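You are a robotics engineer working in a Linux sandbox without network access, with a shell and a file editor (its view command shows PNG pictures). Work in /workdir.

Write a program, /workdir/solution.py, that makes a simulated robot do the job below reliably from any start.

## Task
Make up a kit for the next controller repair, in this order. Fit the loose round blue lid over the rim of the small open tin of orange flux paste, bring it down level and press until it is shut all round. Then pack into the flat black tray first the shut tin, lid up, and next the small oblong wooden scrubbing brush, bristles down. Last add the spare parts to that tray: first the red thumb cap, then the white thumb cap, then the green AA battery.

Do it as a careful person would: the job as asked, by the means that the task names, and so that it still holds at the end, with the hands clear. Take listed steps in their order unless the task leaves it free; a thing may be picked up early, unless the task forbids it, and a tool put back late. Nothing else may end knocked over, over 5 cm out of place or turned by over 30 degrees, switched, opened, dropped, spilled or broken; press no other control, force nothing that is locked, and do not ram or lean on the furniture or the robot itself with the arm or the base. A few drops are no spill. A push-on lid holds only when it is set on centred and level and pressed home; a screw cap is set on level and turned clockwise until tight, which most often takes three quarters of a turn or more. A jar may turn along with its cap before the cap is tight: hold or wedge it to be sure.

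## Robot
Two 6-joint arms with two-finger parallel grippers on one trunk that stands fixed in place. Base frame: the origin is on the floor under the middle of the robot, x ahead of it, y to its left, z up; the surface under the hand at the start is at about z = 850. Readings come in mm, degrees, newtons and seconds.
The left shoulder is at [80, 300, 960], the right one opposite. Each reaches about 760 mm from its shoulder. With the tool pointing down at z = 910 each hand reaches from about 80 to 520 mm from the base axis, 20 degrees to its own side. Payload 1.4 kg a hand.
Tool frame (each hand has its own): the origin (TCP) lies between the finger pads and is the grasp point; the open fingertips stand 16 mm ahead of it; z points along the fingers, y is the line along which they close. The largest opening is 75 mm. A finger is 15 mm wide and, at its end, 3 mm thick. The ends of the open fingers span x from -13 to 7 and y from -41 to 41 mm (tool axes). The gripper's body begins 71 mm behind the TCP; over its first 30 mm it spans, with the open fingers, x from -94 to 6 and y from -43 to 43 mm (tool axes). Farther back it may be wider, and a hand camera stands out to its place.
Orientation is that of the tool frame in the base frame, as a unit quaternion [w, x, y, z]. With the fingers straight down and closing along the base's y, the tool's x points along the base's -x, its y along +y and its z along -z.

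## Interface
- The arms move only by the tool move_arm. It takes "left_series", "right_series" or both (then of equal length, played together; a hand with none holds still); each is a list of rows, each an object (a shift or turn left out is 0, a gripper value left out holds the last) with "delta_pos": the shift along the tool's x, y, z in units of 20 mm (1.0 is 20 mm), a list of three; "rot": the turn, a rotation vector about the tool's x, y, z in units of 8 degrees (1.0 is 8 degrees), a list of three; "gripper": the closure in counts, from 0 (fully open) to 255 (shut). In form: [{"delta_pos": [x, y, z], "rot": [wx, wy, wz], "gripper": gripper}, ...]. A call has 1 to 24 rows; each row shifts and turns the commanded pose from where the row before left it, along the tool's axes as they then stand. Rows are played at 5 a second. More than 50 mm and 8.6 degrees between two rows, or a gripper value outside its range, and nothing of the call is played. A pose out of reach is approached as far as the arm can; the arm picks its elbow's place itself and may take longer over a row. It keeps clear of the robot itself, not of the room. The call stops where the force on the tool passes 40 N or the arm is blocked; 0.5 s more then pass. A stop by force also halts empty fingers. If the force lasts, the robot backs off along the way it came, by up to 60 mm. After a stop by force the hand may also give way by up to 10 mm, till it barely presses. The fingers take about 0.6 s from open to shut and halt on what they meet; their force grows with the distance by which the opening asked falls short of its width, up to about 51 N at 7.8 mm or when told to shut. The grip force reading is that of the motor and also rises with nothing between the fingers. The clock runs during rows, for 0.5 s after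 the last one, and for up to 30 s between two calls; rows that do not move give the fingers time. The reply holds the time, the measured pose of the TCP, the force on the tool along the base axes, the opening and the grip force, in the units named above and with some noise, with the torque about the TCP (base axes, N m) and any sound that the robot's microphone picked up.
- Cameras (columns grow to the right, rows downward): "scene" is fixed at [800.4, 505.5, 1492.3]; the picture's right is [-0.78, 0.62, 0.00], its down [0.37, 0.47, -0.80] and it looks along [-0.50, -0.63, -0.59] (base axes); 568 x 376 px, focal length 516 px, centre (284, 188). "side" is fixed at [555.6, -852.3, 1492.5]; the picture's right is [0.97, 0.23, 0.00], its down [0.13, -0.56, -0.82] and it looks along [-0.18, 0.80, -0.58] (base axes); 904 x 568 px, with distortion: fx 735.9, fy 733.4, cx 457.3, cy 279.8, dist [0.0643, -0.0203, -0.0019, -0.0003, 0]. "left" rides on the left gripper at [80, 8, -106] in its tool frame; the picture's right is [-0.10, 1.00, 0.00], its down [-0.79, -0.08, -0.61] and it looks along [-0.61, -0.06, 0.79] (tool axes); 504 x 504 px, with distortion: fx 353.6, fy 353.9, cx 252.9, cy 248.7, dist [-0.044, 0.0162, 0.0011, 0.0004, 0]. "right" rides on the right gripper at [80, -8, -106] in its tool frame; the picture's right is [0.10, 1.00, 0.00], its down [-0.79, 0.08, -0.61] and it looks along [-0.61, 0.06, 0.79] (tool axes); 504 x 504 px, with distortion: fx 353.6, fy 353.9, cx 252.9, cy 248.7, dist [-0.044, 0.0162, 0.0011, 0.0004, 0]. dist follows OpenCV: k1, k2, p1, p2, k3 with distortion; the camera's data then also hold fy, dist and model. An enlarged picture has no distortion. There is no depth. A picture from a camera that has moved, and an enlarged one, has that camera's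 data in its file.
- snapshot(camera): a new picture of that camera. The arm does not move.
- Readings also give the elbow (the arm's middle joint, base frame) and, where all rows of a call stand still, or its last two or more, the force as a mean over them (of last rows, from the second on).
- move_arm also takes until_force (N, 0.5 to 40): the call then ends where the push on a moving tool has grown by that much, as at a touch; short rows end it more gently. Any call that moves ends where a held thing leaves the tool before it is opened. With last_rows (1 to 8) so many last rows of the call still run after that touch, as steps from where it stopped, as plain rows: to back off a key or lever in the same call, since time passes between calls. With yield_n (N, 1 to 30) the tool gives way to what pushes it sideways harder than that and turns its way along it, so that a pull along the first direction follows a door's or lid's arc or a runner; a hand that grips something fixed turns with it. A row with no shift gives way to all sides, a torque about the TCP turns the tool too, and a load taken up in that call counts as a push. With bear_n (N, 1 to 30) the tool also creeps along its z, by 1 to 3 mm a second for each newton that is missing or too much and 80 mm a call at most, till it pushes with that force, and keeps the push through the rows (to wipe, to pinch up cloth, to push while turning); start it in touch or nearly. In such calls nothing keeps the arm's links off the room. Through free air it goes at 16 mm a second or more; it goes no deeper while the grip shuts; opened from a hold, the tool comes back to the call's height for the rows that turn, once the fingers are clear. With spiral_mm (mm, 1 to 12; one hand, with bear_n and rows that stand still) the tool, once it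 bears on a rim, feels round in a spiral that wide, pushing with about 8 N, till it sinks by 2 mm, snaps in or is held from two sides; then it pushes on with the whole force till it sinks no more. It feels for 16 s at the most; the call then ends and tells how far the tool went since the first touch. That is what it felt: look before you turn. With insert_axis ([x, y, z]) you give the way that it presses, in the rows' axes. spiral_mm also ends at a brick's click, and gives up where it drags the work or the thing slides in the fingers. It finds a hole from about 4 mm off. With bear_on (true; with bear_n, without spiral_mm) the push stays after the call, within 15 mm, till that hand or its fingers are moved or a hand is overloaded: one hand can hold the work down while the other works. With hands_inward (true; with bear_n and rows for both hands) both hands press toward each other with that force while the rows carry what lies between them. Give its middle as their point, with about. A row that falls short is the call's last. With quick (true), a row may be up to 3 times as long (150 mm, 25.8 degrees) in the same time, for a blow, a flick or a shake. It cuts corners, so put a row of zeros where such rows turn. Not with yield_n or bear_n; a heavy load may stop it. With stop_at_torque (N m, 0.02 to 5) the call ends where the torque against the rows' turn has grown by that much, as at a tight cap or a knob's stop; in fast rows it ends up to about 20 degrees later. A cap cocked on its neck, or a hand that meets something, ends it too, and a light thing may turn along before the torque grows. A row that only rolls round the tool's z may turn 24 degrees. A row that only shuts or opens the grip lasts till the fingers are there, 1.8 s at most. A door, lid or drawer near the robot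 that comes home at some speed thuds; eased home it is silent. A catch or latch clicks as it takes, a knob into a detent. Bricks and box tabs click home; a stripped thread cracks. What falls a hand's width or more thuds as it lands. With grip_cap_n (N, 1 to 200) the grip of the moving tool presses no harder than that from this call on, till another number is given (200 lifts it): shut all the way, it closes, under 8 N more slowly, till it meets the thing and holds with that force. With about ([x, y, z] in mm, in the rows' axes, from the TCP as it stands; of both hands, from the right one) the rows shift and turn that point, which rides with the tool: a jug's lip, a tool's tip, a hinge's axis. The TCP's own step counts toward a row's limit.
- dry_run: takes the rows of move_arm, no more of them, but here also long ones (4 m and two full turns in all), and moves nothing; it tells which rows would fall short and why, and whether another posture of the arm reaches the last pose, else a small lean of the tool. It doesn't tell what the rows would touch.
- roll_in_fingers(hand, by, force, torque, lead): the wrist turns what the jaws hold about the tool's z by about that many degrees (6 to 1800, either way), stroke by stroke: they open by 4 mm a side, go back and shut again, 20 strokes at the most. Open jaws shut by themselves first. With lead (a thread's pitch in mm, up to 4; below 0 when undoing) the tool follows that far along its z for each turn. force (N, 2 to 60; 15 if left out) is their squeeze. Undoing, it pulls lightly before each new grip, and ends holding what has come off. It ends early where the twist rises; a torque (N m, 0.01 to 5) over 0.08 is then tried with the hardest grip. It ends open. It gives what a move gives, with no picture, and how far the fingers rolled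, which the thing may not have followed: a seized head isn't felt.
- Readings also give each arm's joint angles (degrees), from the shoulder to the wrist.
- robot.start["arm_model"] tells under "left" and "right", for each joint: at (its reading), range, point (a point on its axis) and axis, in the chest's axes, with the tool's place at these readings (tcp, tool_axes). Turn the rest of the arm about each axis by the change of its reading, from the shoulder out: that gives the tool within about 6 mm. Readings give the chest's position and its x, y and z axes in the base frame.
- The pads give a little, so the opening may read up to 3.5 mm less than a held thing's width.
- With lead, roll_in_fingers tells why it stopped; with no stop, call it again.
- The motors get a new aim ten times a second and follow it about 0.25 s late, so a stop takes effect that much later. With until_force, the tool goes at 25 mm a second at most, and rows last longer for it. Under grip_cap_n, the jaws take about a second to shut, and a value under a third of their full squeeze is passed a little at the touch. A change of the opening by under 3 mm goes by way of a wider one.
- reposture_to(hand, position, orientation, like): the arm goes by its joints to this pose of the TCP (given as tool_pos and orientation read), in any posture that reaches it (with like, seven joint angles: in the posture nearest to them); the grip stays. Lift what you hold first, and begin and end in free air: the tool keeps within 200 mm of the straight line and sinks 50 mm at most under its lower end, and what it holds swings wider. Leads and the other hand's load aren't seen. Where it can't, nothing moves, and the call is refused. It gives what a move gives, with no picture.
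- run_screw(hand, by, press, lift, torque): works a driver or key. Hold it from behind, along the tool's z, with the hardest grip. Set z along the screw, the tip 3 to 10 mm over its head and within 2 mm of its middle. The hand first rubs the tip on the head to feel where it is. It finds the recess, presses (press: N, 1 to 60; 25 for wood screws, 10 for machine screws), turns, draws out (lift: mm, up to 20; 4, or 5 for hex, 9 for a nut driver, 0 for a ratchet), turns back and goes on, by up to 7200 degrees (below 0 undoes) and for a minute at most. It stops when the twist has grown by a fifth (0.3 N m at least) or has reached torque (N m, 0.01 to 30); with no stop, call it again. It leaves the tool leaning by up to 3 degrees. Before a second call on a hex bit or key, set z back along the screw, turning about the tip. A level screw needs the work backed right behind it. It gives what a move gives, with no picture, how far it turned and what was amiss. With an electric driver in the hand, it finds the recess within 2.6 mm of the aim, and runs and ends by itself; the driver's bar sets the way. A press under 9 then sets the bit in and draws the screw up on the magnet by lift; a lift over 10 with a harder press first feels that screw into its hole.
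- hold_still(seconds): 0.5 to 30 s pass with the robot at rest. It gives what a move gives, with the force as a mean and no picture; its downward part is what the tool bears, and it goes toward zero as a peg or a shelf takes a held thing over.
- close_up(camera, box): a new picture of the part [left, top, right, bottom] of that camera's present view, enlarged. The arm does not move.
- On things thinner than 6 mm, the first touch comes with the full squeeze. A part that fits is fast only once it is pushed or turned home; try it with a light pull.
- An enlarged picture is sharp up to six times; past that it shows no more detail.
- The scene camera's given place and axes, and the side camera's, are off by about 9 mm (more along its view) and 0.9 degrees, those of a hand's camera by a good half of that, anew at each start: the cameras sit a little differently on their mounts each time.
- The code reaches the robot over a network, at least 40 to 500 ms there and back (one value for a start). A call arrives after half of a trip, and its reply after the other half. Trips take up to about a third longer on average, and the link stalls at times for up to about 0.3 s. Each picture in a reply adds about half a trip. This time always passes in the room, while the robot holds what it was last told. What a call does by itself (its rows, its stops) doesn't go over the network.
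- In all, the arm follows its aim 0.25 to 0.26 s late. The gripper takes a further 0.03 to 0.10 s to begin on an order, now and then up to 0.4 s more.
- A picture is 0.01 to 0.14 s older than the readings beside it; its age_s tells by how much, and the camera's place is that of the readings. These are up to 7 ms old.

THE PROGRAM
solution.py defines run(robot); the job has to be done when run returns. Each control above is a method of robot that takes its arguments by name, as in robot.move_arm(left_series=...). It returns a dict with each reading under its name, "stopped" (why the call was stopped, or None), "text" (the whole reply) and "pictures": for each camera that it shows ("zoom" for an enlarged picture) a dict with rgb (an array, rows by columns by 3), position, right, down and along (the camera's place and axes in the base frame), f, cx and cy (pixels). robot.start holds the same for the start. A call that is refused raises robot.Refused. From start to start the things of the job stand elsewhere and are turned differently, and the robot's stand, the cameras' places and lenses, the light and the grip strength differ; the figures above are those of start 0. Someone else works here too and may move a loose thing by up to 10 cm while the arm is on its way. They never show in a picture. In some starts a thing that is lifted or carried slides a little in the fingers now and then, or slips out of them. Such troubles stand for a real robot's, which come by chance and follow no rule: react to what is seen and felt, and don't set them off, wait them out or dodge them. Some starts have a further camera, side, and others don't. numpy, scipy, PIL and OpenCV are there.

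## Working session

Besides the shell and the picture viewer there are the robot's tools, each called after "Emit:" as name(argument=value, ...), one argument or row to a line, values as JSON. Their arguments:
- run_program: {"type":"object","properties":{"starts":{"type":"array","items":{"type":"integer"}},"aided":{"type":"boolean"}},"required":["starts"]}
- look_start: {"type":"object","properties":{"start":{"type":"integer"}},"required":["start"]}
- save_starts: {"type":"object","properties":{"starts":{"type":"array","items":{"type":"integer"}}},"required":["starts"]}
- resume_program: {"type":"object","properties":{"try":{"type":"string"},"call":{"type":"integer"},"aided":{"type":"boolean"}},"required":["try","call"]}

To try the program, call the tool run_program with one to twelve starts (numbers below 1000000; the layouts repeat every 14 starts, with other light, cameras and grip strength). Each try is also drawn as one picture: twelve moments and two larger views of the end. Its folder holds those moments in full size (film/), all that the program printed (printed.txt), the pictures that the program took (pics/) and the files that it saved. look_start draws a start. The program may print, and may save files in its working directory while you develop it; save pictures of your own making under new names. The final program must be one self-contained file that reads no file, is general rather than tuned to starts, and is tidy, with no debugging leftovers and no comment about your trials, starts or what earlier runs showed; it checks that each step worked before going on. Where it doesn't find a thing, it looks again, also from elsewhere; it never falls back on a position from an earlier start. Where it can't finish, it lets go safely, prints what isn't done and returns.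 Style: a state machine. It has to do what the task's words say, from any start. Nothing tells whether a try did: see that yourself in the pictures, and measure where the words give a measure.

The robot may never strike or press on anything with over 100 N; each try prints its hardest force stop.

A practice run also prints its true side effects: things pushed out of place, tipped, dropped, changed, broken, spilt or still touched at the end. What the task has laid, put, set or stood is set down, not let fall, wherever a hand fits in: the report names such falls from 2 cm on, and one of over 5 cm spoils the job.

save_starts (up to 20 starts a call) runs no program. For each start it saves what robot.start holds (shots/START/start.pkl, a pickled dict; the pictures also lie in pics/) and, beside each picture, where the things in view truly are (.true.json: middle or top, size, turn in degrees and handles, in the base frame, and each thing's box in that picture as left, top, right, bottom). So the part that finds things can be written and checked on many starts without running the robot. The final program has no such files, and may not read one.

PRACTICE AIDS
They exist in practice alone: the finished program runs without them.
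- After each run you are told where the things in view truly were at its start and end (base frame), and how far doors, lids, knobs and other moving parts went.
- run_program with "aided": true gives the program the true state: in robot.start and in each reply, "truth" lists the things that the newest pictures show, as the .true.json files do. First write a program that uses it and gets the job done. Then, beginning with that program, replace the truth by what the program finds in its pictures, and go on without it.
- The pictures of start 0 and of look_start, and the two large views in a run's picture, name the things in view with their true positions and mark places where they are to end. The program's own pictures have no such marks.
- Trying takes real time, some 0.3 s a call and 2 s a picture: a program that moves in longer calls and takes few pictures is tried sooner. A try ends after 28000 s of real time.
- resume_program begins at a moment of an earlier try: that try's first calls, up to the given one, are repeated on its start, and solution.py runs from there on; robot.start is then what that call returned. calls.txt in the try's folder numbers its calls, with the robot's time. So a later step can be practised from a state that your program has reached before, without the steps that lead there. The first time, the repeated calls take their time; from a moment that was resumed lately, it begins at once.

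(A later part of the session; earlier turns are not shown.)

```bash
cd /workdir && cat src/a_geometry.py src/b_things.py src/d_arm.py
```

```text
"""Make up the repair kit: shut the flux tin, then pack tin, brush, thumb caps and battery.

Lengths are in mm and angles in degrees; heights are counted from the bench top.
A pose is a 4 x 4 matrix; that of a thing has its origin in the middle of the thing's foot.
A hold is the pose of a hand in the frame of the thing that it grips.
"""
from collections import Counter
from contextlib import suppress
from dataclasses import dataclass, replace
from enum import Enum, auto
from itertools import chain, pairwise

import cv2
import numpy as np
from numpy.linalg import inv, norm
from scipy.linalg import block_diag
from scipy.spatial.transform import Rotation

# ---------------------------------------------------------------------------- geometry

UP = np.array([0.0, 0.0, 1.0])


def spin(vector):
    return cv2.Rodrigues(np.radians(np.asarray(vector, float)))[0]


def frame(position, axes=np.eye(3)):
    pose = np.zeros(np.shape(position)[:-1] + (4, 4))
    pose[..., :3, :3], pose[..., :3, 3], pose[..., 3, 3] = axes, position, 1
    return pose


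def level_frame(x, y, z, yaw=0.0):
    *position, yaw = np.broadcast_arrays(x, y, z, yaw)
    return frame(np.stack(position, -1), Rotation.from_rotvec(yaw[..., None] * UP, degrees=True).as_matrix())


def shifted(poses, x=0.0, y=0.0, z=0.0):
    return frame([x, y, z]) @ poses


def carry(pose, points):
    """Points given in the frame of a pose (or of each of several poses), in the outer frame."""
    return np.asarray(points, float) @ np.swapaxes(pose[..., :3, :3], -1, -2) + (
        pose[:3, 3] if pose.ndim == 2 else pose[:, None, :3, 3])


def nudge(pose, twist):
    """The pose shifted by twist[:3] and turned about its own origin by twist[3:]."""
    return frame(pose[:3, 3] + twist[:3], spin(twist[3:]) @ pose[:3, :3])


def twist_between(start, goal):
    turn = Rotation.from_matrix(goal[:3, :3] @ start[:3, :3].T).as_rotvec(degrees=True)
    return np.r_[goal[:3, 3] - start[:3, 3], turn]


def unit(vectors):
    return vectors / np.maximum(norm(vectors, axis=-1, keepdims=True), 1e-9)


def angle_between(first, second):
    return np.degrees(np.arccos(np.clip((unit(first) * unit(second)).sum(-1), -1, 1)))


def bearing(vectors):
    return np.degrees(np.arctan2(vectors[..., 1], vectors[..., 0]))


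def toward(angles):
    return np.stack([np.cos(np.radians(angles)), np.sin(np.radians(angles))], -1)


def wrap(angles, period=360.0):
    return (angles + period / 2) % period - period / 2


def yaw_of(pose):
    return bearing(pose[:3, 0])


def on_floor(pose, height=0.0):
    return level_frame(*pose[:2, 3], height, yaw_of(pose))


def tilt_of(pose):
    return angle_between(pose[:3, 2], UP)


def is_toppled(pose):
    return tilt_of(pose) > 60


def apart(first, second):
    return norm(first[:2, 3] - second[:2, 3])


def grid(*axes):
    return np.stack(np.meshgrid(*axes, indexing="ij"), -1).reshape(-1, len(axes)).astype(float)


def lathe(profile, steps=64):
    """Points on a body of revolution about z, from (radius, height) pairs."""
    ring = toward(np.arange(steps) * 360 / steps)
    return np.vstack([np.c_[radius * ring, np.full(steps, height)] for radius, height in profile])


def rounded_block(length, width, corner, profile):
    """Points on a block with round corners, from (inset, height) pairs."""
    points = lathe([(corner - inset, height) for inset, height in profile], 32) @ spin(UP * 180 / 32)
    points[:, :2] += np.sign(points[:, :2]) * [length / 2 - corner, width / 2 - corner]
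    return points


# ---------------------------------------------------------------------------- the things


@dataclass(frozen=True, eq=False)
class Thing:
    name: str
    size: tuple           # length, width and height
    parts: tuple          # convex point sets that make up the coloured outline
    blobs: tuple          # (RGB weights, thresholds) that cut it out of a picture
    colour: tuple         # bounds on log(R / G), log(B / G) and the brightest channel
    edge: tuple           # RGB weights in which its outline is sharp
    ridge: bool = False   # the outline is a thin bright line instead of a step
    sleeve: bool = False  # only its curved side is coloured, and darkly toward the edges
    contrast: float = -np.inf   # by so much at least it stands out from what lies round it
    seam: float = 0.0     # width of gaps in its colour that belong to it
    tips: tuple = ()      # tilts at which it may come to rest after a slip
    rolls: tuple = (0,)   # turns about its length with which it may lie
    grip_width: float = 0.0
    grip_height: float = 0.0   # of the fingertips over its foot
    grip_force: float = 15.0

    @property
    def oblong(self):
        return self.size[0] > self.size[1]

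    @property
    def points(self):
        return np.vstack(self.parts)


CAP_PARTS = (lathe([(12.5, 0), (11.55, 3.05), (9.75, 6.1), (7.4, 9.0), (4.5, 10.5)], 32),
             lathe([(7.7, 15.3), (8.75, 17.35), (8, 19)], 32))
SLEEVE = lathe([(7.25, -19), (7.25, 19)], 48)[:, ::-1] + 7.25 * UP
WARM_BLOBS = (((1, 0, 0), (110, 140, 170, 200, 230)), ((1, 0, -1), (60, 85, 110, 150)))
BRISTLES = rounded_block(80, 26, 3, [(0, 1.5), (0, 16)])
LID_SEAT = 14.0   # height of the lid's lower edge on the shut tin
LID_BORE = 28.6   # its inner radius

LID = Thing("blue lid", (61, 61, 8), (lathe([(30.15, 0), (30.15, 6.6), (28.8, 7.8)]),),
            (((-1, 0, 1), (0, 15, 35, 60)),), ((-1.6, -0.1), (0.1, 1.1), (50, 256)),
            edge=(-1, 0, 1), tips=(20,), grip_width=60, grip_height=1.5, grip_force=35)
TIN = Thing("open tin", (55, 55, 18), (lathe([(27, 17.8)]),),
            WARM_BLOBS, ((0.03, 0.95), (-2.6, -0.03), (120, 256)), edge=(0, 0, 1), ridge=True)
SHUT_TIN = Thing("shut tin", (61, 61, 22), (LID.parts[0] + LID_SEAT * UP,), LID.blobs, LID.colour,
                 edge=LID.edge, tips=(20,), grip_width=60, grip_height=6.0, grip_force=25)
BRUSH = Thing("brush", (95, 36, 34),
              (rounded_block(95, 36, 12.2, [(0.4, 16.6), (0, 18.2), (0, 30.2), (1.4, 32.9), (4.5, 34)]),),
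              WARM_BLOBS, ((0.05, 0.6), (-0.85, -0.15), (120, 256)),
              edge=(1, 0.3, -0.6), tips=(14,), rolls=(0, 90, -90, 180), grip_width=36, grip_height=15.0, grip_force=25)
RED_CAP = Thing("red thumb cap", (25, 25, 19), CAP_PARTS,
                (((1, -2, 1), (30, 50, 75, 100)),), ((0.55, 2.2), (-0.5, 0.3), (80, 256)),
                edge=(1, -1, 0), seam=4, tips=(102, 170), grip_width=17, grip_height=9.0)
WHITE_CAP = Thing("white thumb cap", (25, 25, 19), CAP_PARTS,
                  (((0, 0.5, 0.5), (95, 115, 135, 160, 185, 210)),), ((-0.15, 0.25), (-0.3, 0.15), (130, 256)),
                  edge=(0, 0.5, 0.5), contrast=35, seam=4, tips=(102, 170), grip_width=17, grip_height=9.0)
BATTERY = Thing("battery", (60, 14.5, 14.5), (SLEEVE,),
                (((-0.6, 1, -0.4), (7, 12, 19)), ((-1, 1, 0), (3, 10))), ((-1.6, -0.1), (-2.0, -0.15), (25, 256)),
                edge=(-1.8, 3, -1.2), sleeve=True, seam=8, grip_width=14.5, grip_height=2.0)
TAPE = Thing("tape roll", (62, 62, 19), (lathe([(31, 0), (31, 19)]),),
             (((-0.3, 1.3, -1), (35, 55, 80, 110)),), ((-0.08, 0.33), (-3.0, -0.45), (120, 256)),
             edge=(0.5, 0.5, -1))
PACKING_ORDER = (SHUT_TIN, BRUSH, RED_CAP, WHITE_CAP, BATTERY)

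TRAY_HALF = np.array([90.0, 95.0])
CORNERS = np.array([[1, 1], [-1, 1], [-1, -1], [1, -1], [1, 1]])
TRAY_WALL, TRAY_HEIGHT, TRAY_FLOOR = 3.0, 12.0, 2.0
WORK_AREA = np.array([[200.0, -620.0], [860.0, 420.0]])
SWEEP = grid(np.arange(-480, 330, 200), [340, 510, 680])[:, ::-1]   # points from which all of it is seen


# ---------------------------------------------------------------------------- the arms

HEADING, LEAN, ROLL = 3, 4, 5
FULL_OPENING = 75.0
VIEWING_HEIGHT = 130.0
TRAVEL_HEIGHT = 60.0   # of the empty hand
CARRY_HEIGHT = 43.0    # of the foot of a load
PINCH = np.array([0.0, 0.0, 10.5])
FINGER_OUTLINE = np.array([[6.3, 18.0, -37.1], [6.2, 7.56, -11.7], [6.1, 2.82, 15.4], [6.1, 0.0, 15.4],
                           [-4.7, 0.0, 15.3], [-17.9, 0.0, 1.0], [-35.2, 1.1, -19.0]])


class Setback(Exception):
    """A step did not work out and has to be taken up afresh."""


def tool_pose(stances):
    """Poses from stances: x, y and z of the point between the fingertips, heading, forward lean and roll."""
    stances = np.asarray(stances, float)
    angles = stances[..., [HEADING, ROLL, LEAN]] * [1, 1, -1]
    axes = Rotation.from_euler("ZXY", angles, degrees=True).as_matrix() * [-1, 1, -1]
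    return frame(stances[..., :3] - axes @ PINCH, axes)


def stance_of(poses):
    angles = Rotation.from_matrix(poses[..., :3, :3] * [-1, 1, -1]).as_euler("ZXY", degrees=True)
    return np.concatenate([poses[..., :3, :3] @ PINCH + poses[..., :3, 3], angles[..., [0, 2, 1]] * [1, -1, 1]], -1)


def tip_drop(lean):
    """How far the lowest corner of the fingertips lies under the point between them."""
    return toward(lean) @ [5.0, 6.1]


def both_fingers(points, opening):
    return np.array([(points + [0, opening / 2, 0]) * [1, side, 1] for side in (1, -1)])


def fit_mount(picture, mount):
    """The twist by which a hand camera sits off its stated mount, from the outline of the open fingers."""
    view = View(picture, np.eye(4))
    first, second = carry(inv(mount), both_fingers(FINGER_OUTLINE, FULL_OPENING))
    samples = (8, 8, 1, 3, 6, 6)
    lines = [*zip(first, first[1:], samples), *zip(second[1:], second, samples)]
    trials = frame(grid(np.arange(-14, 14.1, 0.8), np.arange(-14, 14.1, 0.8), np.arange(-22, 23, 2)))
    sighting = fit_lines(view, view.channel((-1, 0, 0)), lines, np.eye(4), trials, [4, 4, 7, 0.35, 0.35, 0.35])
    note('mount', twist_between(np.eye(4), inv(sighting.pose)), sighting.misfit)  #DEV
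    return twist_between(np.eye(4), inv(sighting.pose)) if sighting and sighting.misfit < 1 else None


class Linkage:
    """An arm's links: where its joints lie at a tool pose, and how much room they have left."""

    def __init__(self, model, chest):
        used = np.any(model["axis"], axis=1)
        base, shoulder, elbow, knuckle, hinge, flange = carry(chest, model["point"])[used]
        tool = chest @ frame(model["tcp"], np.transpose(model["tool_axes"]))
        wrist = flange + tool[:3, 2] * ((hinge - flange) @ tool[:3, 2])
        self.base = np.r_[base[:2], shoulder[2]]
        self.offset, self.upper, self.fore, self.link = norm(
            np.diff([self.base, shoulder, elbow, knuckle, wrist], axis=0), axis=1)
        self.wrist = carry(inv(tool), wrist)
        limits, readings = np.array(model["range"])[used, 1], np.array(model["at"])[used]
        self.most_bend = angle_between(knuckle - elbow, wrist - knuckle) + limits[3] - readings[3]
        self.most_twist = limits[5]
        self.most_stretch = self.upper + self.fore - 9   # a straighter arm shakes

    def joints(self, poses):
        """A point on each joint's axis, and the axes."""
        along = poses[..., :3, 2]
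        wrist = poses[..., :3, :3] @ self.wrist + poses[..., :3, 3]
        outward = unit((wrist - self.base) * [1, 1, 0])
        across = np.cross(UP, outward)
        hinge = unit(np.cross(along, across))
        knuckle = wrist - self.link * np.cross(across, hinge)
        shoulder = self.base + self.offset * outward
        span = knuckle - shoulder
        stretch = norm(span, axis=-1, keepdims=True)
        ahead = (stretch ** 2 + self.upper ** 2 - self.fore ** 2) / (2 * stretch)
        rise = np.sqrt(np.maximum(self.upper ** 2 - ahead ** 2, 0))
        elbow = shoulder + (span * ahead + np.cross(span, across) * rise) / stretch
        return (self.base, shoulder, elbow, knuckle, wrist, wrist), (UP, across, across, across, hinge, along)

    def slack(self, poses):
        """Roughly how many mm the poses lie inside the arm's reach."""
        (_, shoulder, elbow, knuckle, wrist, _), axes = self.joints(poses)
        return np.min([self.most_stretch - norm(knuckle - shoulder, axis=-1),
                       2 * (self.most_bend - 4 - angle_between(knuckle - elbow, wrist - knuckle)),
                       2 * (self.most_twist - 6 - angle_between(axes[4], -poses[..., :3, 0]))], axis=0)

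    def drawn_in(self, pose):
        """The pose, drawn toward the shoulder by as much as it would overstretch the arm."""
        (_, shoulder, _, knuckle, _, _), _ = self.joints(pose)
        span = knuckle - shoulder
        return shifted(pose, *unit(span[:2]) * min(self.most_stretch - norm(span), 0))

    def slopes(self, pose, rider=None):
        """The twist of the tool, or of a frame that rides with it, per degree of each joint and per mm of shift."""
        point = (pose if rider is None else rider)[:3, 3]
        turns = [np.r_[np.cross(np.radians(axis), point - origin), axis] for origin, axis in zip(*self.joints(pose))]
        return np.c_[np.transpose(turns), np.eye(6, 3)]

    def turns(self, start, end):
        """How far each joint turns between two poses that lie close together."""
        return np.linalg.lstsq(self.slopes(end)[:, :6], twist_between(start, end), rcond=1e-3)[0]


class Calibration:
    """A Kalman filter over the errors in an arm's readings and the places of the things it has seen."""

    SPREAD = np.array([0.6, 0.7, 0.8, 1.6, 1.6, 3.0, 1.0, 1.0, 2.0])
    DRIFT = np.array([0.03, 0.05, 0.05, 0.1, 0.1, 0.1, 0.4, 0.4, 0.4])

    def __init__(self):
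        self.slots = {}
        self.state = np.zeros(9)
        self.spread = np.diag(self.SPREAD ** 2)

    @property
    def errors(self):
        return self.state[:9]

    def forget(self, thing):
        self.slots.pop(thing, None)

    def update(self, thing, sighting, foot, slopes):
        """Take in a sighting of a thing that stands level at a height. Gives its pose, or None if it does not."""
        self.spread[:9, :9] += np.diag(self.DRIFT ** 2)
        is_new = thing not in self.slots
        if is_new:
            self.slots[thing] = len(self.state) + np.arange(2)
            self.state = np.r_[self.state, sighting.pose[:2, 3]]
            self.spread = block_diag(self.spread, 1e4 * np.eye(2))
        slot, yaw = self.slots[thing], yaw_of(sighting.pose)
        model = np.zeros((5, len(self.state)))
        model[:, :9], model[:2, slot] = slopes[:5], -np.eye(2)
        gap = twist_between(sighting.pose, level_frame(*self.state[slot], foot, yaw))[:5]
        weight = inv(model @ self.spread @ model.T + sighting.spread[:5, :5] + 0.3 * np.eye(5))
        note('  calib', thing.name, 'new' if is_new else '', gap, 'chi', gap @ weight @ gap, 'mis', sighting.misfit)  #DEV
        if gap @ weight @ gap > 30:
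            self.forget(thing)
            return None if is_new else self.update(thing, sighting, foot, slopes)
        gain = self.spread @ model.T @ weight
        self.state += gain @ gap
        self.spread -= gain @ model @ self.spread
        return level_frame(*self.state[slot], foot, yaw + slopes[5] @ gain[:9] @ gap)


class Arm:
    """One arm with its gripper and camera. Its poses are corrected for the errors found so far."""

    START_HEIGHT = 36.0
    JOINT_PACE = 4.0   # degrees a row
    FRICTION_LAG = np.array([0.12, 0.6, 0.4, 0.22, 0.22, 0.25])   # by so much each joint trails its command
    STIFFNESS = np.array([80.0, 80.0, 80.0, 10.0, 10.0, 10.0])    # in N m per radian

    def __init__(self, robot, side):
        start = robot.start
        self.robot, self.side = robot, side
        self.origin = UP * ((start["left_tool_pos"][2] + start["right_tool_pos"][2]) / 2 - self.START_HEIGHT)
        chest = frame(start["chest position"] - self.origin, np.transpose(start["chest axes"]))
        self.linkage = Linkage(start["arm_model"][side], chest)
        self.base = self.linkage.base[:2]
        self.calibration = Calibration()
        self.lag = np.zeros(6)
        self.read(start)
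        self.stated_mount = inv(self.reading) @ self.camera_pose(start["pictures"][side])
        self.mount_fits = []
        self.load = self.hold = None
        aside = 38 * np.sign(self.base[1])
        self.rest = tool_pose([*self.base + 300 * toward(aside), 100, aside, 10, 0])

    def read(self, reply):
        turn = Rotation.from_quat(np.roll(reply[f"{self.side}_orientation"], -1))
        self.reading = frame(reply[f"{self.side}_tool_pos"] - self.origin, turn.as_matrix())
        self.opening = reply[f"{self.side}_grip_width"]

    def camera_pose(self, picture):
        axes = Rotation.from_matrix(np.transpose([picture["right"], picture["down"], picture["along"]]))
        return frame(picture["position"] - self.origin, axes.as_matrix())

    def error_at(self, pose):
        return self.linkage.slopes(pose) @ self.calibration.errors

    @property
    def pose(self):
        return nudge(self.reading, self.error_at(self.reading))

    @property
    def load_pose(self):
        return self.pose @ inv(self.hold)

    @property
    def mount(self):
        return self.stated_mount @ nudge(np.eye(4), np.median(self.mount_fits or [np.zeros(6)], axis=0))

    def play(self, rows, **options):
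        """Play rows, and give the text of the reply."""
        reply = self.robot.move_arm(**{f"{self.side}_series": rows}, **options)
        self.read(reply)
        if reply["stopped"]:
            self.lag = np.zeros(6)
            raise Setback(f"the {self.side} arm was stopped: {reply['stopped']}")
        return reply["text"]

    def wait(self):
        self.read(self.robot.hold_still(seconds=1.0))

    def follow(self, commands):
        steps = (twist_between(np.eye(4), inv(start) @ end) for start, end in pairwise(commands))
        return self.play([{"delta_pos": (step[:3] / 20).tolist(), "rot": (step[3:] / 8).tolist()} for step in steps])

    def take_up_lag(self, start, end, gain):
        """Update by how much each joint trails its command, and give the command that ends at a pose."""
        shoulder_load = norm(end[:2, 3] - self.base) / 480
        most = self.FRICTION_LAG * [1, shoulder_load, 1, 1, 1, 1]
        self.lag = np.clip(self.lag + gain * self.linkage.turns(start, end), -most, most)
        return nudge(end, self.linkage.slopes(end)[:, :6] @ self.lag)

    def move(self, goal, pace=30.0):
        """Go straight to a pose by at most so many mm a row, easing in and out so as not to shake the arm."""
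        self.check_grip()
        goal = self.linkage.drawn_in(goal)
        way, step = np.linspace(stance_of(self.pose), stance_of(goal), 20, retstep=True)
        least = max(norm(step[:3]) / pace, norm(step[3:]) / 5.5)
        clock = np.cumsum([0] + [max(least, *abs(self.linkage.turns(*pair)) / self.JOINT_PACE)
                                 for pair in pairwise(tool_pose(way))])
        for first, last in pairwise(np.linspace(0, clock[-1], int(clock[-1] / 21) + 2)):
            speeds = np.convolve(np.ones(int(last - first) + 1), [0, 1, 2, 2, 1])
            times = first + (last - first) * speeds.cumsum() / speeds.sum()
            stances = np.transpose([np.interp(times, clock, column) for column in way.T])
            aims = [nudge(pose, -self.error_at(pose)) for pose in tool_pose(stances)]
            self.follow([self.take_up_lag(*pair, 5.0) for pair in pairwise(aims[:1] + aims)])
        self.take_up_lag(self.pose, goal, 1.0)
        note('  move', self.side, way[-1], 'off', stance_of(self.pose) - way[-1], 'F', _LOG[-1][2][self.side + '_contact_force'], 'w', self.opening)  #DEV

    def settle(self, goal, tolerance, tries=3, pace=8.0):
        """Go to a pose, and make up for what the soft joints fall short by."""
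        for _ in range(tries):
            gap = stance_of(self.linkage.drawn_in(goal)) - stance_of(self.pose)
            if max(norm(gap[:3]), norm(gap[3:]) / 1.5) < tolerance:
                break
            self.move(goal, pace)

    def clear_of_things(self, pose):
        """The pose, raised as far as the hand and its load need to pass over the things on the bench."""
        lack = CARRY_HEIGHT - (pose @ inv(self.hold))[2, 3] if self.load else TRAVEL_HEIGHT - stance_of(pose)[2]
        return shifted(pose, z=max(lack, 0))

    def lift(self):
        self.settle(self.clear_of_things(self.pose), 3.5, 2, pace=12.0)

    def travel(self, goal):
        """Go to a pose by a way that leads over the things on the bench."""
        if apart(self.pose, goal) > 15 or norm(twist_between(self.pose, goal)[3:]) > 15:
            self.lift()
            self.move(self.clear_of_things(goal), 20.0 if self.load else 35.0)
        self.settle(goal, 4.0, 2, pace=15.0)

    def grip(self, opening, force=30):
        counts = int(np.clip(round(255 * (1 - opening / FULL_OPENING)), 0, 255))
        self.play([{"gripper": counts}, {}], grip_cap_n=force)
        note('  grip', opening, force, '->', self.opening, stance_of(self.pose))  #DEV

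    def press(self, force):
        """Bear straight down on the load by bending each soft joint, and ease off. Tell whether it snapped."""
        levers = np.degrees(self.linkage.slopes(self.pose, self.load_pose)[2, :6]) / 1000
        bends = np.degrees(-force * levers / self.STIFFNESS)
        ramp = [self.reading]
        for _ in range(9):
            ramp.append(nudge(ramp[-1], self.linkage.slopes(ramp[-1])[:, :6] @ bends / 9))
        text = self.follow(ramp + ramp[-1:] * 5 + ramp[::-1])
        self.take_up_lag(self.reading, ramp[0], 1.0)
        note('  press', force, stance_of(self.pose), 'snap' in text, tru('lid', 'tin'))  #DEV
        return "snap" in text

    def view_of(self, picture):
        pose = self.pose
        view = View(picture, pose @ self.mount)
        roots = [[6, 45, -72], [6, 0, -72], [-60, 0, -72]]
        for finger in both_fingers(np.vstack([FINGER_OUTLINE, roots]), self.opening):
            view.hide(carry(pose, finger), 0.5)
        return view

    def take(self, picture):
        self.reading = self.camera_pose(picture) @ inv(self.stated_mount)
        return self.view_of(picture)

    def snapshot(self):
        picture = self.robot.snapshot(camera=self.side)["pictures"][self.side]
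        if len(self.mount_fits) < 5 and self.opening > FULL_OPENING - 1:
            fit = fit_mount(picture, self.stated_mount)
            if fit is not None:
                self.mount_fits.append(fit)
        return self.take(picture)

    def close_up(self, thing, pose):
        """An enlarged picture round a thing at a pose, or None if the camera does not face it."""
        box = self.view_of(self.robot.start["pictures"][self.side]).box_round(carry(pose, thing.points), 12)
        return box and self.take(self.robot.close_up(camera=self.side, box=box)["pictures"]["zoom"])

    def past_load(self, view):
        if view and self.load:
            view.hide(carry(self.load_pose, self.load.points), 1.0)
        return view

    def has_load(self):
        return self.load is not None and self.opening > 0.5 * self.load.grip_width

    def check_grip(self):
        if self.load and not self.has_load():
            raise Setback(f"the {self.load.name} is not in the fingers")

    def check_load(self):
        """Make sure that the load is still held, and see whether it has slid in the fingers."""
        self.check_grip()
        view = self.close_up(self.load, self.load_pose)
        sighting = view and best_of(measure(self.load, view, shifted(self.load_pose, z=-slide), 10.0, held=True)
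                                    for slide in (0, 6, 12))
        note('  load', sighting and (twist_between(self.load_pose, sighting.pose), sighting.misfit, place_of(sighting.pose), round(tilt_of(sighting.pose), 1)), tru(self.load.name))  #DEV
        if sighting:
            self.hold = inv(sighting.pose) @ self.pose
```

```bash
cd /workdir && cat src/c_vision.py
```

```text
# ---------------------------------------------------------------------------- seeing

HEIGHT_LEEWAY = 12.0   # a thing that a hand camera sees may lie on another


def sample(image, pixels, outside=0.0):
    pixels = np.clip(pixels, -1e4, 1e4).astype(np.float32)
    values = cv2.remap(image, pixels.reshape(len(pixels), -1, 2), None, cv2.INTER_LINEAR,
                       borderValue=[outside] * 4)
    return values.reshape(pixels.shape[:-1] + image.shape[2:])


def disc(width):
    return cv2.getStructuringElement(cv2.MORPH_ELLIPSE, (min(int(width), 60) | 1,) * 2)


class View:
    """A picture, the pose of its camera, and the mask of what the fingers hide in it."""

    def __init__(self, picture, pose):
        self.rgb = picture["rgb"].astype(np.float32)
        self.pose = pose
        self.focal = np.array([picture["f"], picture.get("fy", picture["f"])])
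        self.centre = np.array([picture["cx"], picture["cy"]]) - 0.5
        self.distortion = picture.get("dist")
        self.extent = np.array(self.rgb.shape[1::-1])
        self.hidden = np.ones(self.rgb.shape[:2], np.float32)
        self.hidden[3:-3, 3:-3] = 0

    def project(self, points):
        local = (points - self.pose[:3, 3]) @ self.pose[:3, :3]
        flat = local[..., :2] / np.maximum(local[..., 2:], 1.0)
        if self.distortion is not None:
            k1, k2, p1, p2, k3 = self.distortion
            x, y = np.moveaxis(np.clip(flat, -1, 1), -1, 0)
            r = x * x + y * y
            flat = flat * (1 + r * (k1 + r * (k2 + r * k3)))[..., None] + np.stack(
                [2 * p1 * x * y + p2 * (r + 2 * x * x), 2 * p2 * x * y + p1 * (r + 2 * y * y)], -1)
        return flat * self.focal + self.centre

    def cast(self, pixel, height):
        """Roughly where the ray through a pixel comes down to a height."""
        ray = self.pose[:3, :3] @ np.r_[(pixel - self.centre) / self.focal, 1]
        return self.pose[:3, 3] + ray * (height - self.pose[2, 3]) / min(ray[2], -1e-3)

    def scale(self, point):
        """Pixels per mm at a point."""
        return self.focal[0] / max((point - self.pose[:3, 3]) @ self.pose[:3, 2], 20.0)

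    def looks_down_on(self, pose):
        return apart(pose, self.pose) < 3 * self.pose[2, 3]

    def mask_of(self, points, margin=0.0):
        """The part of the picture that a convex body covers."""
        hull = cv2.convexHull(np.clip(self.project(points), -2e4, 2e4).round().astype(np.int32))
        mask = cv2.fillConvexPoly(np.zeros_like(self.hidden), hull, 1.0)
        return cv2.polylines(mask, [hull], True, 1.0, 1 + int(2 * margin * min(map(self.scale, points))))

    def hide(self, points, margin):
        self.hidden = np.maximum(self.hidden, self.mask_of(points, margin))

    def shows(self, pixels):
        return sample(self.hidden, pixels, 1.0) < 0.01

    def channel(self, weights, logs=False):
        return cv2.GaussianBlur((60 * np.log(self.rgb + 8) if logs else self.rgb) @ np.float32(weights), (0, 0), 0.7)

    def box_round(self, points, margin):
        pixels = self.project(points)
        margin = margin * self.scale(points.mean(0))
        box = np.clip([pixels.min(0) - margin, pixels.max(0) + margin], 0, self.extent).astype(int)
        return box.ravel().tolist() if (box[1] - box[0]).min() >= 12 else None


@dataclass
class Sighting:
    pose: np.ndarray
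    spread: np.ndarray    # covariance of the pose
    misfit: float         # under 1 where the match is good


def best_of(sightings):
    return min(filter(None, sightings), key=lambda sighting: sighting.misfit, default=None)


def fit_pose(view, pose, points, normals, targets, prior, leeway, noise):
    """One robust step that brings model points onto target pixels along the given normals."""
    world = carry(pose, points)
    pixels = view.project(world)
    moves = [*np.eye(3), *(np.cross(np.radians(axis), world - pose[:3, 3]) for axis in np.eye(3))]
    slopes = np.stack([((view.project(world + 0.1 * move) - pixels) * normals).sum(1) * 10 for move in moves], 1)
    gaps = ((targets - pixels) * normals).sum(1)
    springs = np.kron(np.eye(2), on_floor(prior)[:3, :3]) / leeway
    stiffness, pull = springs @ springs.T, twist_between(pose, prior)
    step = np.zeros(6)
    for _ in range(5):
        left = gaps - slopes @ step
        width = max(noise, 1.5 * np.median(abs(left)))
        weighted = slopes.T * (12 / len(gaps) / noise ** 2 / (1 + (left / width) ** 2) ** 2)
        spread = inv(weighted @ slopes + stiffness)
        step = spread @ (weighted @ gaps + stiffness @ pull)
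    return nudge(pose, step), spread, gaps - slopes @ step


def find_edges(image, pixels, normals, reach, ridge=0.0):
    """The sharpest outward drop (or bright line) along each normal, and its strength."""
    lag = max(2, round(2 * ridge))
    steps = np.arange(-round(2 * reach) - lag, round(2 * reach) + lag + 1) / 2
    probes = pixels[:, None] + normals[:, None] * steps[:, None]
    sideways = (normals[:, ::-1] * [-1.5, 1.5])[:, None]
    profile = sum(sample(image, probes + side * sideways) for side in (-1, 0, 1)) / 3
    inner, middle, outer = profile[:, :-2 * lag], profile[:, lag:-lag], profile[:, 2 * lag:]
    response = middle - np.maximum(inner, outer) if ridge else inner - outer
    best = np.clip(response.argmax(1), 1, response.shape[1] - 2)
    before, peak, after = (response[np.arange(len(best)), best + k] for k in (-1, 0, 1))
    fraction = np.clip(0.5 * (before - after) / np.minimum(before - 2 * peak + after, -1e-6), -1, 1)
    return pixels + normals * (steps[lag + best] + fraction / 2)[:, None], peak


def fit_lines(view, image, lines, prior, trials, leeway):
    """The pose, near the best of some trials, at which straight lines (start, end, samples) lie on edges."""
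    points = np.vstack([np.linspace(start, end, count + 2)[1:-1] for start, end, count in lines])
    ways = np.vstack([[unit(end - start)] * count for start, end, count in lines])
    pixels = view.project(carry(prior, points))
    normals = unit(view.project(carry(prior, points + ways)) - pixels)[:, ::-1] * [-1, 1]
    shown = view.shows(pixels)
    points, normals = points[shown], normals[shown]
    if len(points) < 20:
        return None
    pixels = view.project(carry(trials, points))
    contrast = sample(image, pixels - 3 * normals) - sample(image, pixels + 3 * normals)
    pose = trials[np.clip(contrast, -10, 18).sum(1).argmax()]
    for reach in (6, 4, 3, 2):
        targets, _ = find_edges(image, view.project(carry(pose, points)), normals, reach)
        pose, spread, left = fit_pose(view, pose, points, normals, targets, prior, leeway, 0.5)
    return Sighting(pose, spread, np.mean(abs(left) > 1) / 0.35)


def borders(thing, view, pose):
    """For each part of the thing, its points on the silhouette, in order."""
    if not thing.sleeve:
        return [part[cv2.convexHull(view.project(carry(pose, part)).astype(np.float32), returnPoints=False)[:, 0]]
                for part in thing.parts]
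    first, second = np.split(thing.points, 2)
    facing = ((first - first.mean(0)) * (carry(inv(pose), view.pose[:3, 3]) - first)).sum(1)
    arc = np.roll(np.arange(len(first)), -facing.argmin())
    arc = arc[facing[arc] >= min(0, np.percentile(facing, 75))]
    return [np.vstack([first[arc], second[arc[::-1]]])]


def outline(thing, view, pose, count=72):
    """Model points spread evenly along the thing's silhouette, with their outward normals in the picture."""
    loops = [np.vstack([border, border[0]]) for border in borders(thing, view, pose)]
    hulls = [(loop, view.project(carry(pose, loop)).astype(np.float32)) for loop in loops]
    points, normals = [], []
    for corners, pixels in hulls:
        sides = np.diff(pixels, axis=0)
        run = np.r_[0, np.cumsum(norm(sides, axis=1) + 1e-4)]
        stops = (np.arange(count) + 0.5) * run[-1] / count
        along = np.stack([np.interp(stops, run, column) for column in corners.T], 1)
        free = [all(cv2.pointPolygonTest(other, tuple(pixel), True) < -0.02 * run[-1]
                    for _, other in hulls if other is not pixels)
                for pixel in view.project(carry(pose, along))]
        points.append(along[free])
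        normals.append((unit(sides[np.searchsorted(run, stops) - 1])[:, ::-1] * [1, -1])[free])
    return np.vstack(points), np.vstack(normals)


def trace(thing, view, guess, leeway, repeats=2):
    """Refine a pose on the thing's edges. The misfit grows with the share of them not found."""
    image, scale, pose = view.channel(thing.edge, thing.sleeve), view.scale(guess[:3, 3]), guess
    for reach in (3.5, 2.5, 1.5, 0.8, 0.5):
        points, normals = outline(thing, view, pose)
        pixels = view.project(carry(pose, points))
        targets, strength = find_edges(image, pixels, normals, max(2.0, reach * scale), 0.9 * scale * thing.ridge)
        shown = view.shows(pixels) & view.shows(targets)
        found = shown & (strength > 4)
        if found.sum() < max(12, 0.25 * len(points)):
            return None
        pose, spread, left = fit_pose(view, pose, points[found], normals[found], targets[found],
                                      guess, leeway, max(0.6, 0.15 * reach * scale))
    inside, outside = (np.median(sample(image, pixels + side * scale * normals)[shown]) for side in (-2.5, 4))
    if inside - outside < thing.contrast:
        return None
    matched = (abs(left) < max(1.0, 0.012 * thing.size[0] * scale)).sum()
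    sighting = Sighting(pose, spread, (1 - matched / shown.sum()) / 0.35)
    if repeats and sighting.misfit > 0.3:
        return best_of([sighting, trace(thing, view, pose, leeway, repeats - 1)])
    return sighting


def blobs_of(thing, view, foot):
    """Patches of about the thing's size and colour: their place, hull and how well they fill it."""
    points = thing.points
    middle = points[:, 2].mean()
    scale = max(view.scale(view.cast(view.extent * [0.5, row], foot + middle)) for row in (0.3, 0.5))
    width, operation = (thing.seam, cv2.MORPH_CLOSE) if thing.seam else (1.6, cv2.MORPH_OPEN)
    for weights, thresholds in thing.blobs:
        image = view.channel(weights, thing.sleeve)
        for threshold in thresholds:
            mask = np.uint8(image > threshold)
            cleaned = cv2.morphologyEx(mask, operation, disc(width * scale))
            for contour in cv2.findContours(cleaned, cv2.RETR_LIST, cv2.CHAIN_APPROX_SIMPLE)[0]:
                area = -cv2.contourArea(contour, True)
                if area < 10:
                    continue
                hull = cv2.convexHull(contour)[:, 0]
                place = view.cast((hull.min(0) + hull.max(0)) / 2, foot + middle) - middle * UP
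                if (place[:2] < WORK_AREA[0]).any() or (place[:2] > WORK_AREA[1]).any():
                    continue
                expected = cv2.contourArea(cv2.convexHull(view.project(points + place).astype(np.float32)))
                if not 0.25 * expected < area < 2.2 * expected:
                    continue
                inside = cv2.drawContours(np.zeros_like(mask), [contour], 0, 1, -1) & mask
                r, g, b = np.median(view.rgb[inside > 0], axis=0) + 4
                tint = np.log(r / g), np.log(b / g), max(r, g, b) - 4
                if all(low <= value <= high for value, (low, high) in zip(tint, thing.colour)):
                    yield place, hull.astype(float), area / cv2.contourArea(hull)


def match_hull(thing, view, place, hull, fill, leeway):
    """Fit the thing's convex outline to that of a patch."""
    directions = toward(np.arange(0, 360, 15.0))
    targets = hull[(hull @ directions.T).argmax(0)] + 0.5 * directions
    shown = view.shows(targets)
    if shown.sum() < 9:
        return None

    def extremes(pose):
        points = np.vstack(borders(thing, view, pose))
        return points[(view.project(carry(pose, points)) @ directions.T).argmax(0)]

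    def shape_gap(pose):
        gaps = ((view.project(carry(pose, extremes(pose))) - targets) * directions).sum(1)
        return norm(gaps[:12] + gaps[12:])

    pose = prior = min(level_frame(*place, range(0, 180, 10) if thing.oblong else [0]), key=shape_gap)
    noise = 0.4 + 0.02 * thing.size[0] * view.scale(place)
    for _ in range(3):
        pose, spread, left = fit_pose(view, pose, extremes(pose)[shown], directions[shown], targets[shown],
                                      prior, [99, 99, leeway, 0.3, 0.3, 30 if thing.oblong else 0.1], noise)
    misfit = np.sqrt(np.mean(left ** 2)) / noise / 2 + (1 - fill) + (1 - shown.mean()) / 2
    return Sighting(pose, spread, misfit)


def distinct(sightings, distance):
    kept = []
    for sighting in sorted(filter(None, sightings), key=lambda sighting: sighting.misfit):
        if sighting.misfit < 1.5 and all(apart(sighting.pose, other.pose) > distance for other in kept):
            kept.append(sighting)
    return kept


def candidates(thing, view, foot=0.0, leeway=4.0):
    """Places in the picture where the thing may stand, the likeliest first."""
    return distinct((match_hull(thing, view, *blob, leeway) for blob in blobs_of(thing, view, foot)), 12)


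def candidates_nearby(thing, view):
    """Places in a hand picture where the thing may be, in each of the ways in which it can lie."""
    middle = level_frame(0, 0, thing.size[2] / 2)
    for roll in thing.rolls:
        lie = nudge(middle, np.r_[0, 0, 0, roll, 0, 0]) @ inv(middle)
        rolled = replace(thing, parts=tuple(carry(lie, part) for part in thing.parts))
        yield from (replace(match, pose=match.pose @ lie) for match in candidates(rolled, view, 0, HEIGHT_LEEWAY)
                    if view.looks_down_on(match.pose))


def measure(thing, view, guess, tilt=6.0, held=False):
    """The pose of a thing near a guess that may be tilted off by about so much, or None."""
    if thing.oblong and held:
        sighting = trace(thing, view, guess, [4, 1.5, 6, 1.5, tilt / 2, 1.5], repeats=0)
    else:
        sighting = trace(thing, view, guess, [99, 99, HEIGHT_LEEWAY, tilt, tilt, 30 if thing.oblong else tilt])
    return sighting if sighting and sighting.misfit < (0.5 if held else 1) else None


def measure_tipped(thing, view, guess):
    """The pose of a thing near a guess that leans on something or has fallen over, or None."""
    middle = level_frame(0, 0, thing.points[:, 2].mean())
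    turns = [np.r_[0, 0, 0, tilt * toward(side), 0] for tilt in thing.tips for side in range(0, 360, 30)]
    return best_of(measure(thing, view, nudge(guess @ middle, turn) @ inv(middle), 15.0) for turn in turns)


def lie_of_brush(view, guess):
    """The rough pose of the brush in a close-up, with its bristles where fine bright strands show."""
    scale = view.scale(guess[:3, 3])
    strands = cv2.morphologyEx(view.channel((0, 0, 1), logs=True), cv2.MORPH_TOPHAT, disc(2.5 * scale))
    bristly = np.clip(cv2.GaussianBlur(strands, (0, 0), scale) / 8 - 1, -0.5, 1) * (1 - view.hidden)

    def doubt(match):
        wood, bristles = (view.mask_of(carry(match.pose, points)) for points in (BRUSH.points, BRISTLES))
        if carry(inv(match.pose), view.pose[:3, 3])[2] > BRISTLES[:, 2].max():
            bristles *= 1 - wood
        note('    lie', round(tilt_of(match.pose)), match.misfit, (bristly * bristles).sum() / wood.sum())  #DEV
        return match.misfit + 0.3 * is_toppled(match.pose) - 4 * (bristly * bristles).sum() / max(wood.sum(), 1)

    return min(candidates_nearby(BRUSH, view), key=doubt, default=Sighting(guess, None, 0)).pose


def find_tray(view, centre, span, yaws, step):
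    """The best fit of four dark walls round a grey floor: its pose and the evidence for each wall."""
    logs = np.log(cv2.GaussianBlur(view.rgb, (0, 0), 0.6) + 6)
    image = np.dstack([logs.mean(2), logs[..., 0] - logs[..., 2], view.hidden])
    inner = int(span / step)
    outer = inner + int(TRAY_HALF.max() / step) + 1
    ticks = np.arange(-outer, outer + 1) * step
    cells = grid(ticks, ticks, [0]).reshape(len(ticks), len(ticks), 3).astype(np.float32)
    best = (-np.inf, None, None)
    for yaw in yaws:
        origin = level_frame(*centre, 0, yaw)
        ground = carry(origin, cells)
        pixels = view.project(ground)
        walls = []
        for axis in (0, 1):
            slope = np.gradient(pixels, step, axis=axis)
            overhang = (ground - view.pose[:3, 3]) @ origin[:3, axis] * TRAY_HEIGHT / (view.pose[2, 3] - TRAY_HEIGHT)
            length = int(1.8 * TRAY_HALF[1 - axis] / step) | 1
            for side in (-1, 1):
                low, high = np.minimum(side * overhang, 0) - TRAY_WALL, np.maximum(side * overhang, 0)
                floor, wall, bench = (sample(image, pixels + slope * (side * offset)[..., None], 1.0)
                                      for offset in (low - 4, (low + high) / 2, high + 4))
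                evidence = (np.clip((np.minimum(floor[..., 0], bench[..., 0] + 0.1) - wall[..., 0]) / 0.3, -0.5, 1)
                            + np.clip((bench[..., 1] - np.maximum(floor[..., 1], wall[..., 1])) / 0.12, -0.5, 1)) / 2
                evidence *= floor[..., 2] + bench[..., 2] < 0.01
                evidence = cv2.blur(evidence, (length, 1) if axis == 0 else (1, length))
                evidence = np.roll(evidence, -side * round(TRAY_HALF[axis] / step), axis)
                walls.append(evidence[outer - inner:outer + inner + 1, outer - inner:outer + inner + 1])
        total = sum(walls)
        cell = np.unravel_index(total.argmax(), total.shape)
        if total[cell] > best[0]:
            shift = level_frame(*(np.array(cell) - inner) * step, 0)
            best = (total[cell], origin @ shift, np.array([wall[cell] for wall in walls]))
    return best[1:]


def trace_tray(view, guess):
    """Refine the tray's pose on the edge of its grey floor: at the rim of near walls, at the foot of far ones."""
    camera, lines = carry(inv(guess), view.pose[:3, 3])[:2], []
    for start, end in pairwise(CORNERS):
        is_near = (camera * (start + end) > 2 * TRAY_HALF).any()
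        inset, height = (0.5, TRAY_HEIGHT - 0.5) if is_near else (TRAY_WALL - 1, TRAY_FLOOR)
        lines.append((np.r_[start * (TRAY_HALF - inset), height], np.r_[end * (TRAY_HALF - inset), height], 32))
    trials = guess @ level_frame(*grid(*[np.linspace(-14, 14, 21)] * 2, [-3, 0, 3], range(-3, 4)).T)
    sighting = fit_lines(view, view.channel((0, 0.3, 0.7), logs=True), lines, guess, trials, [9, 9, 3, 1, 1, 3])
    return on_floor(sighting.pose) if sighting else guess
```

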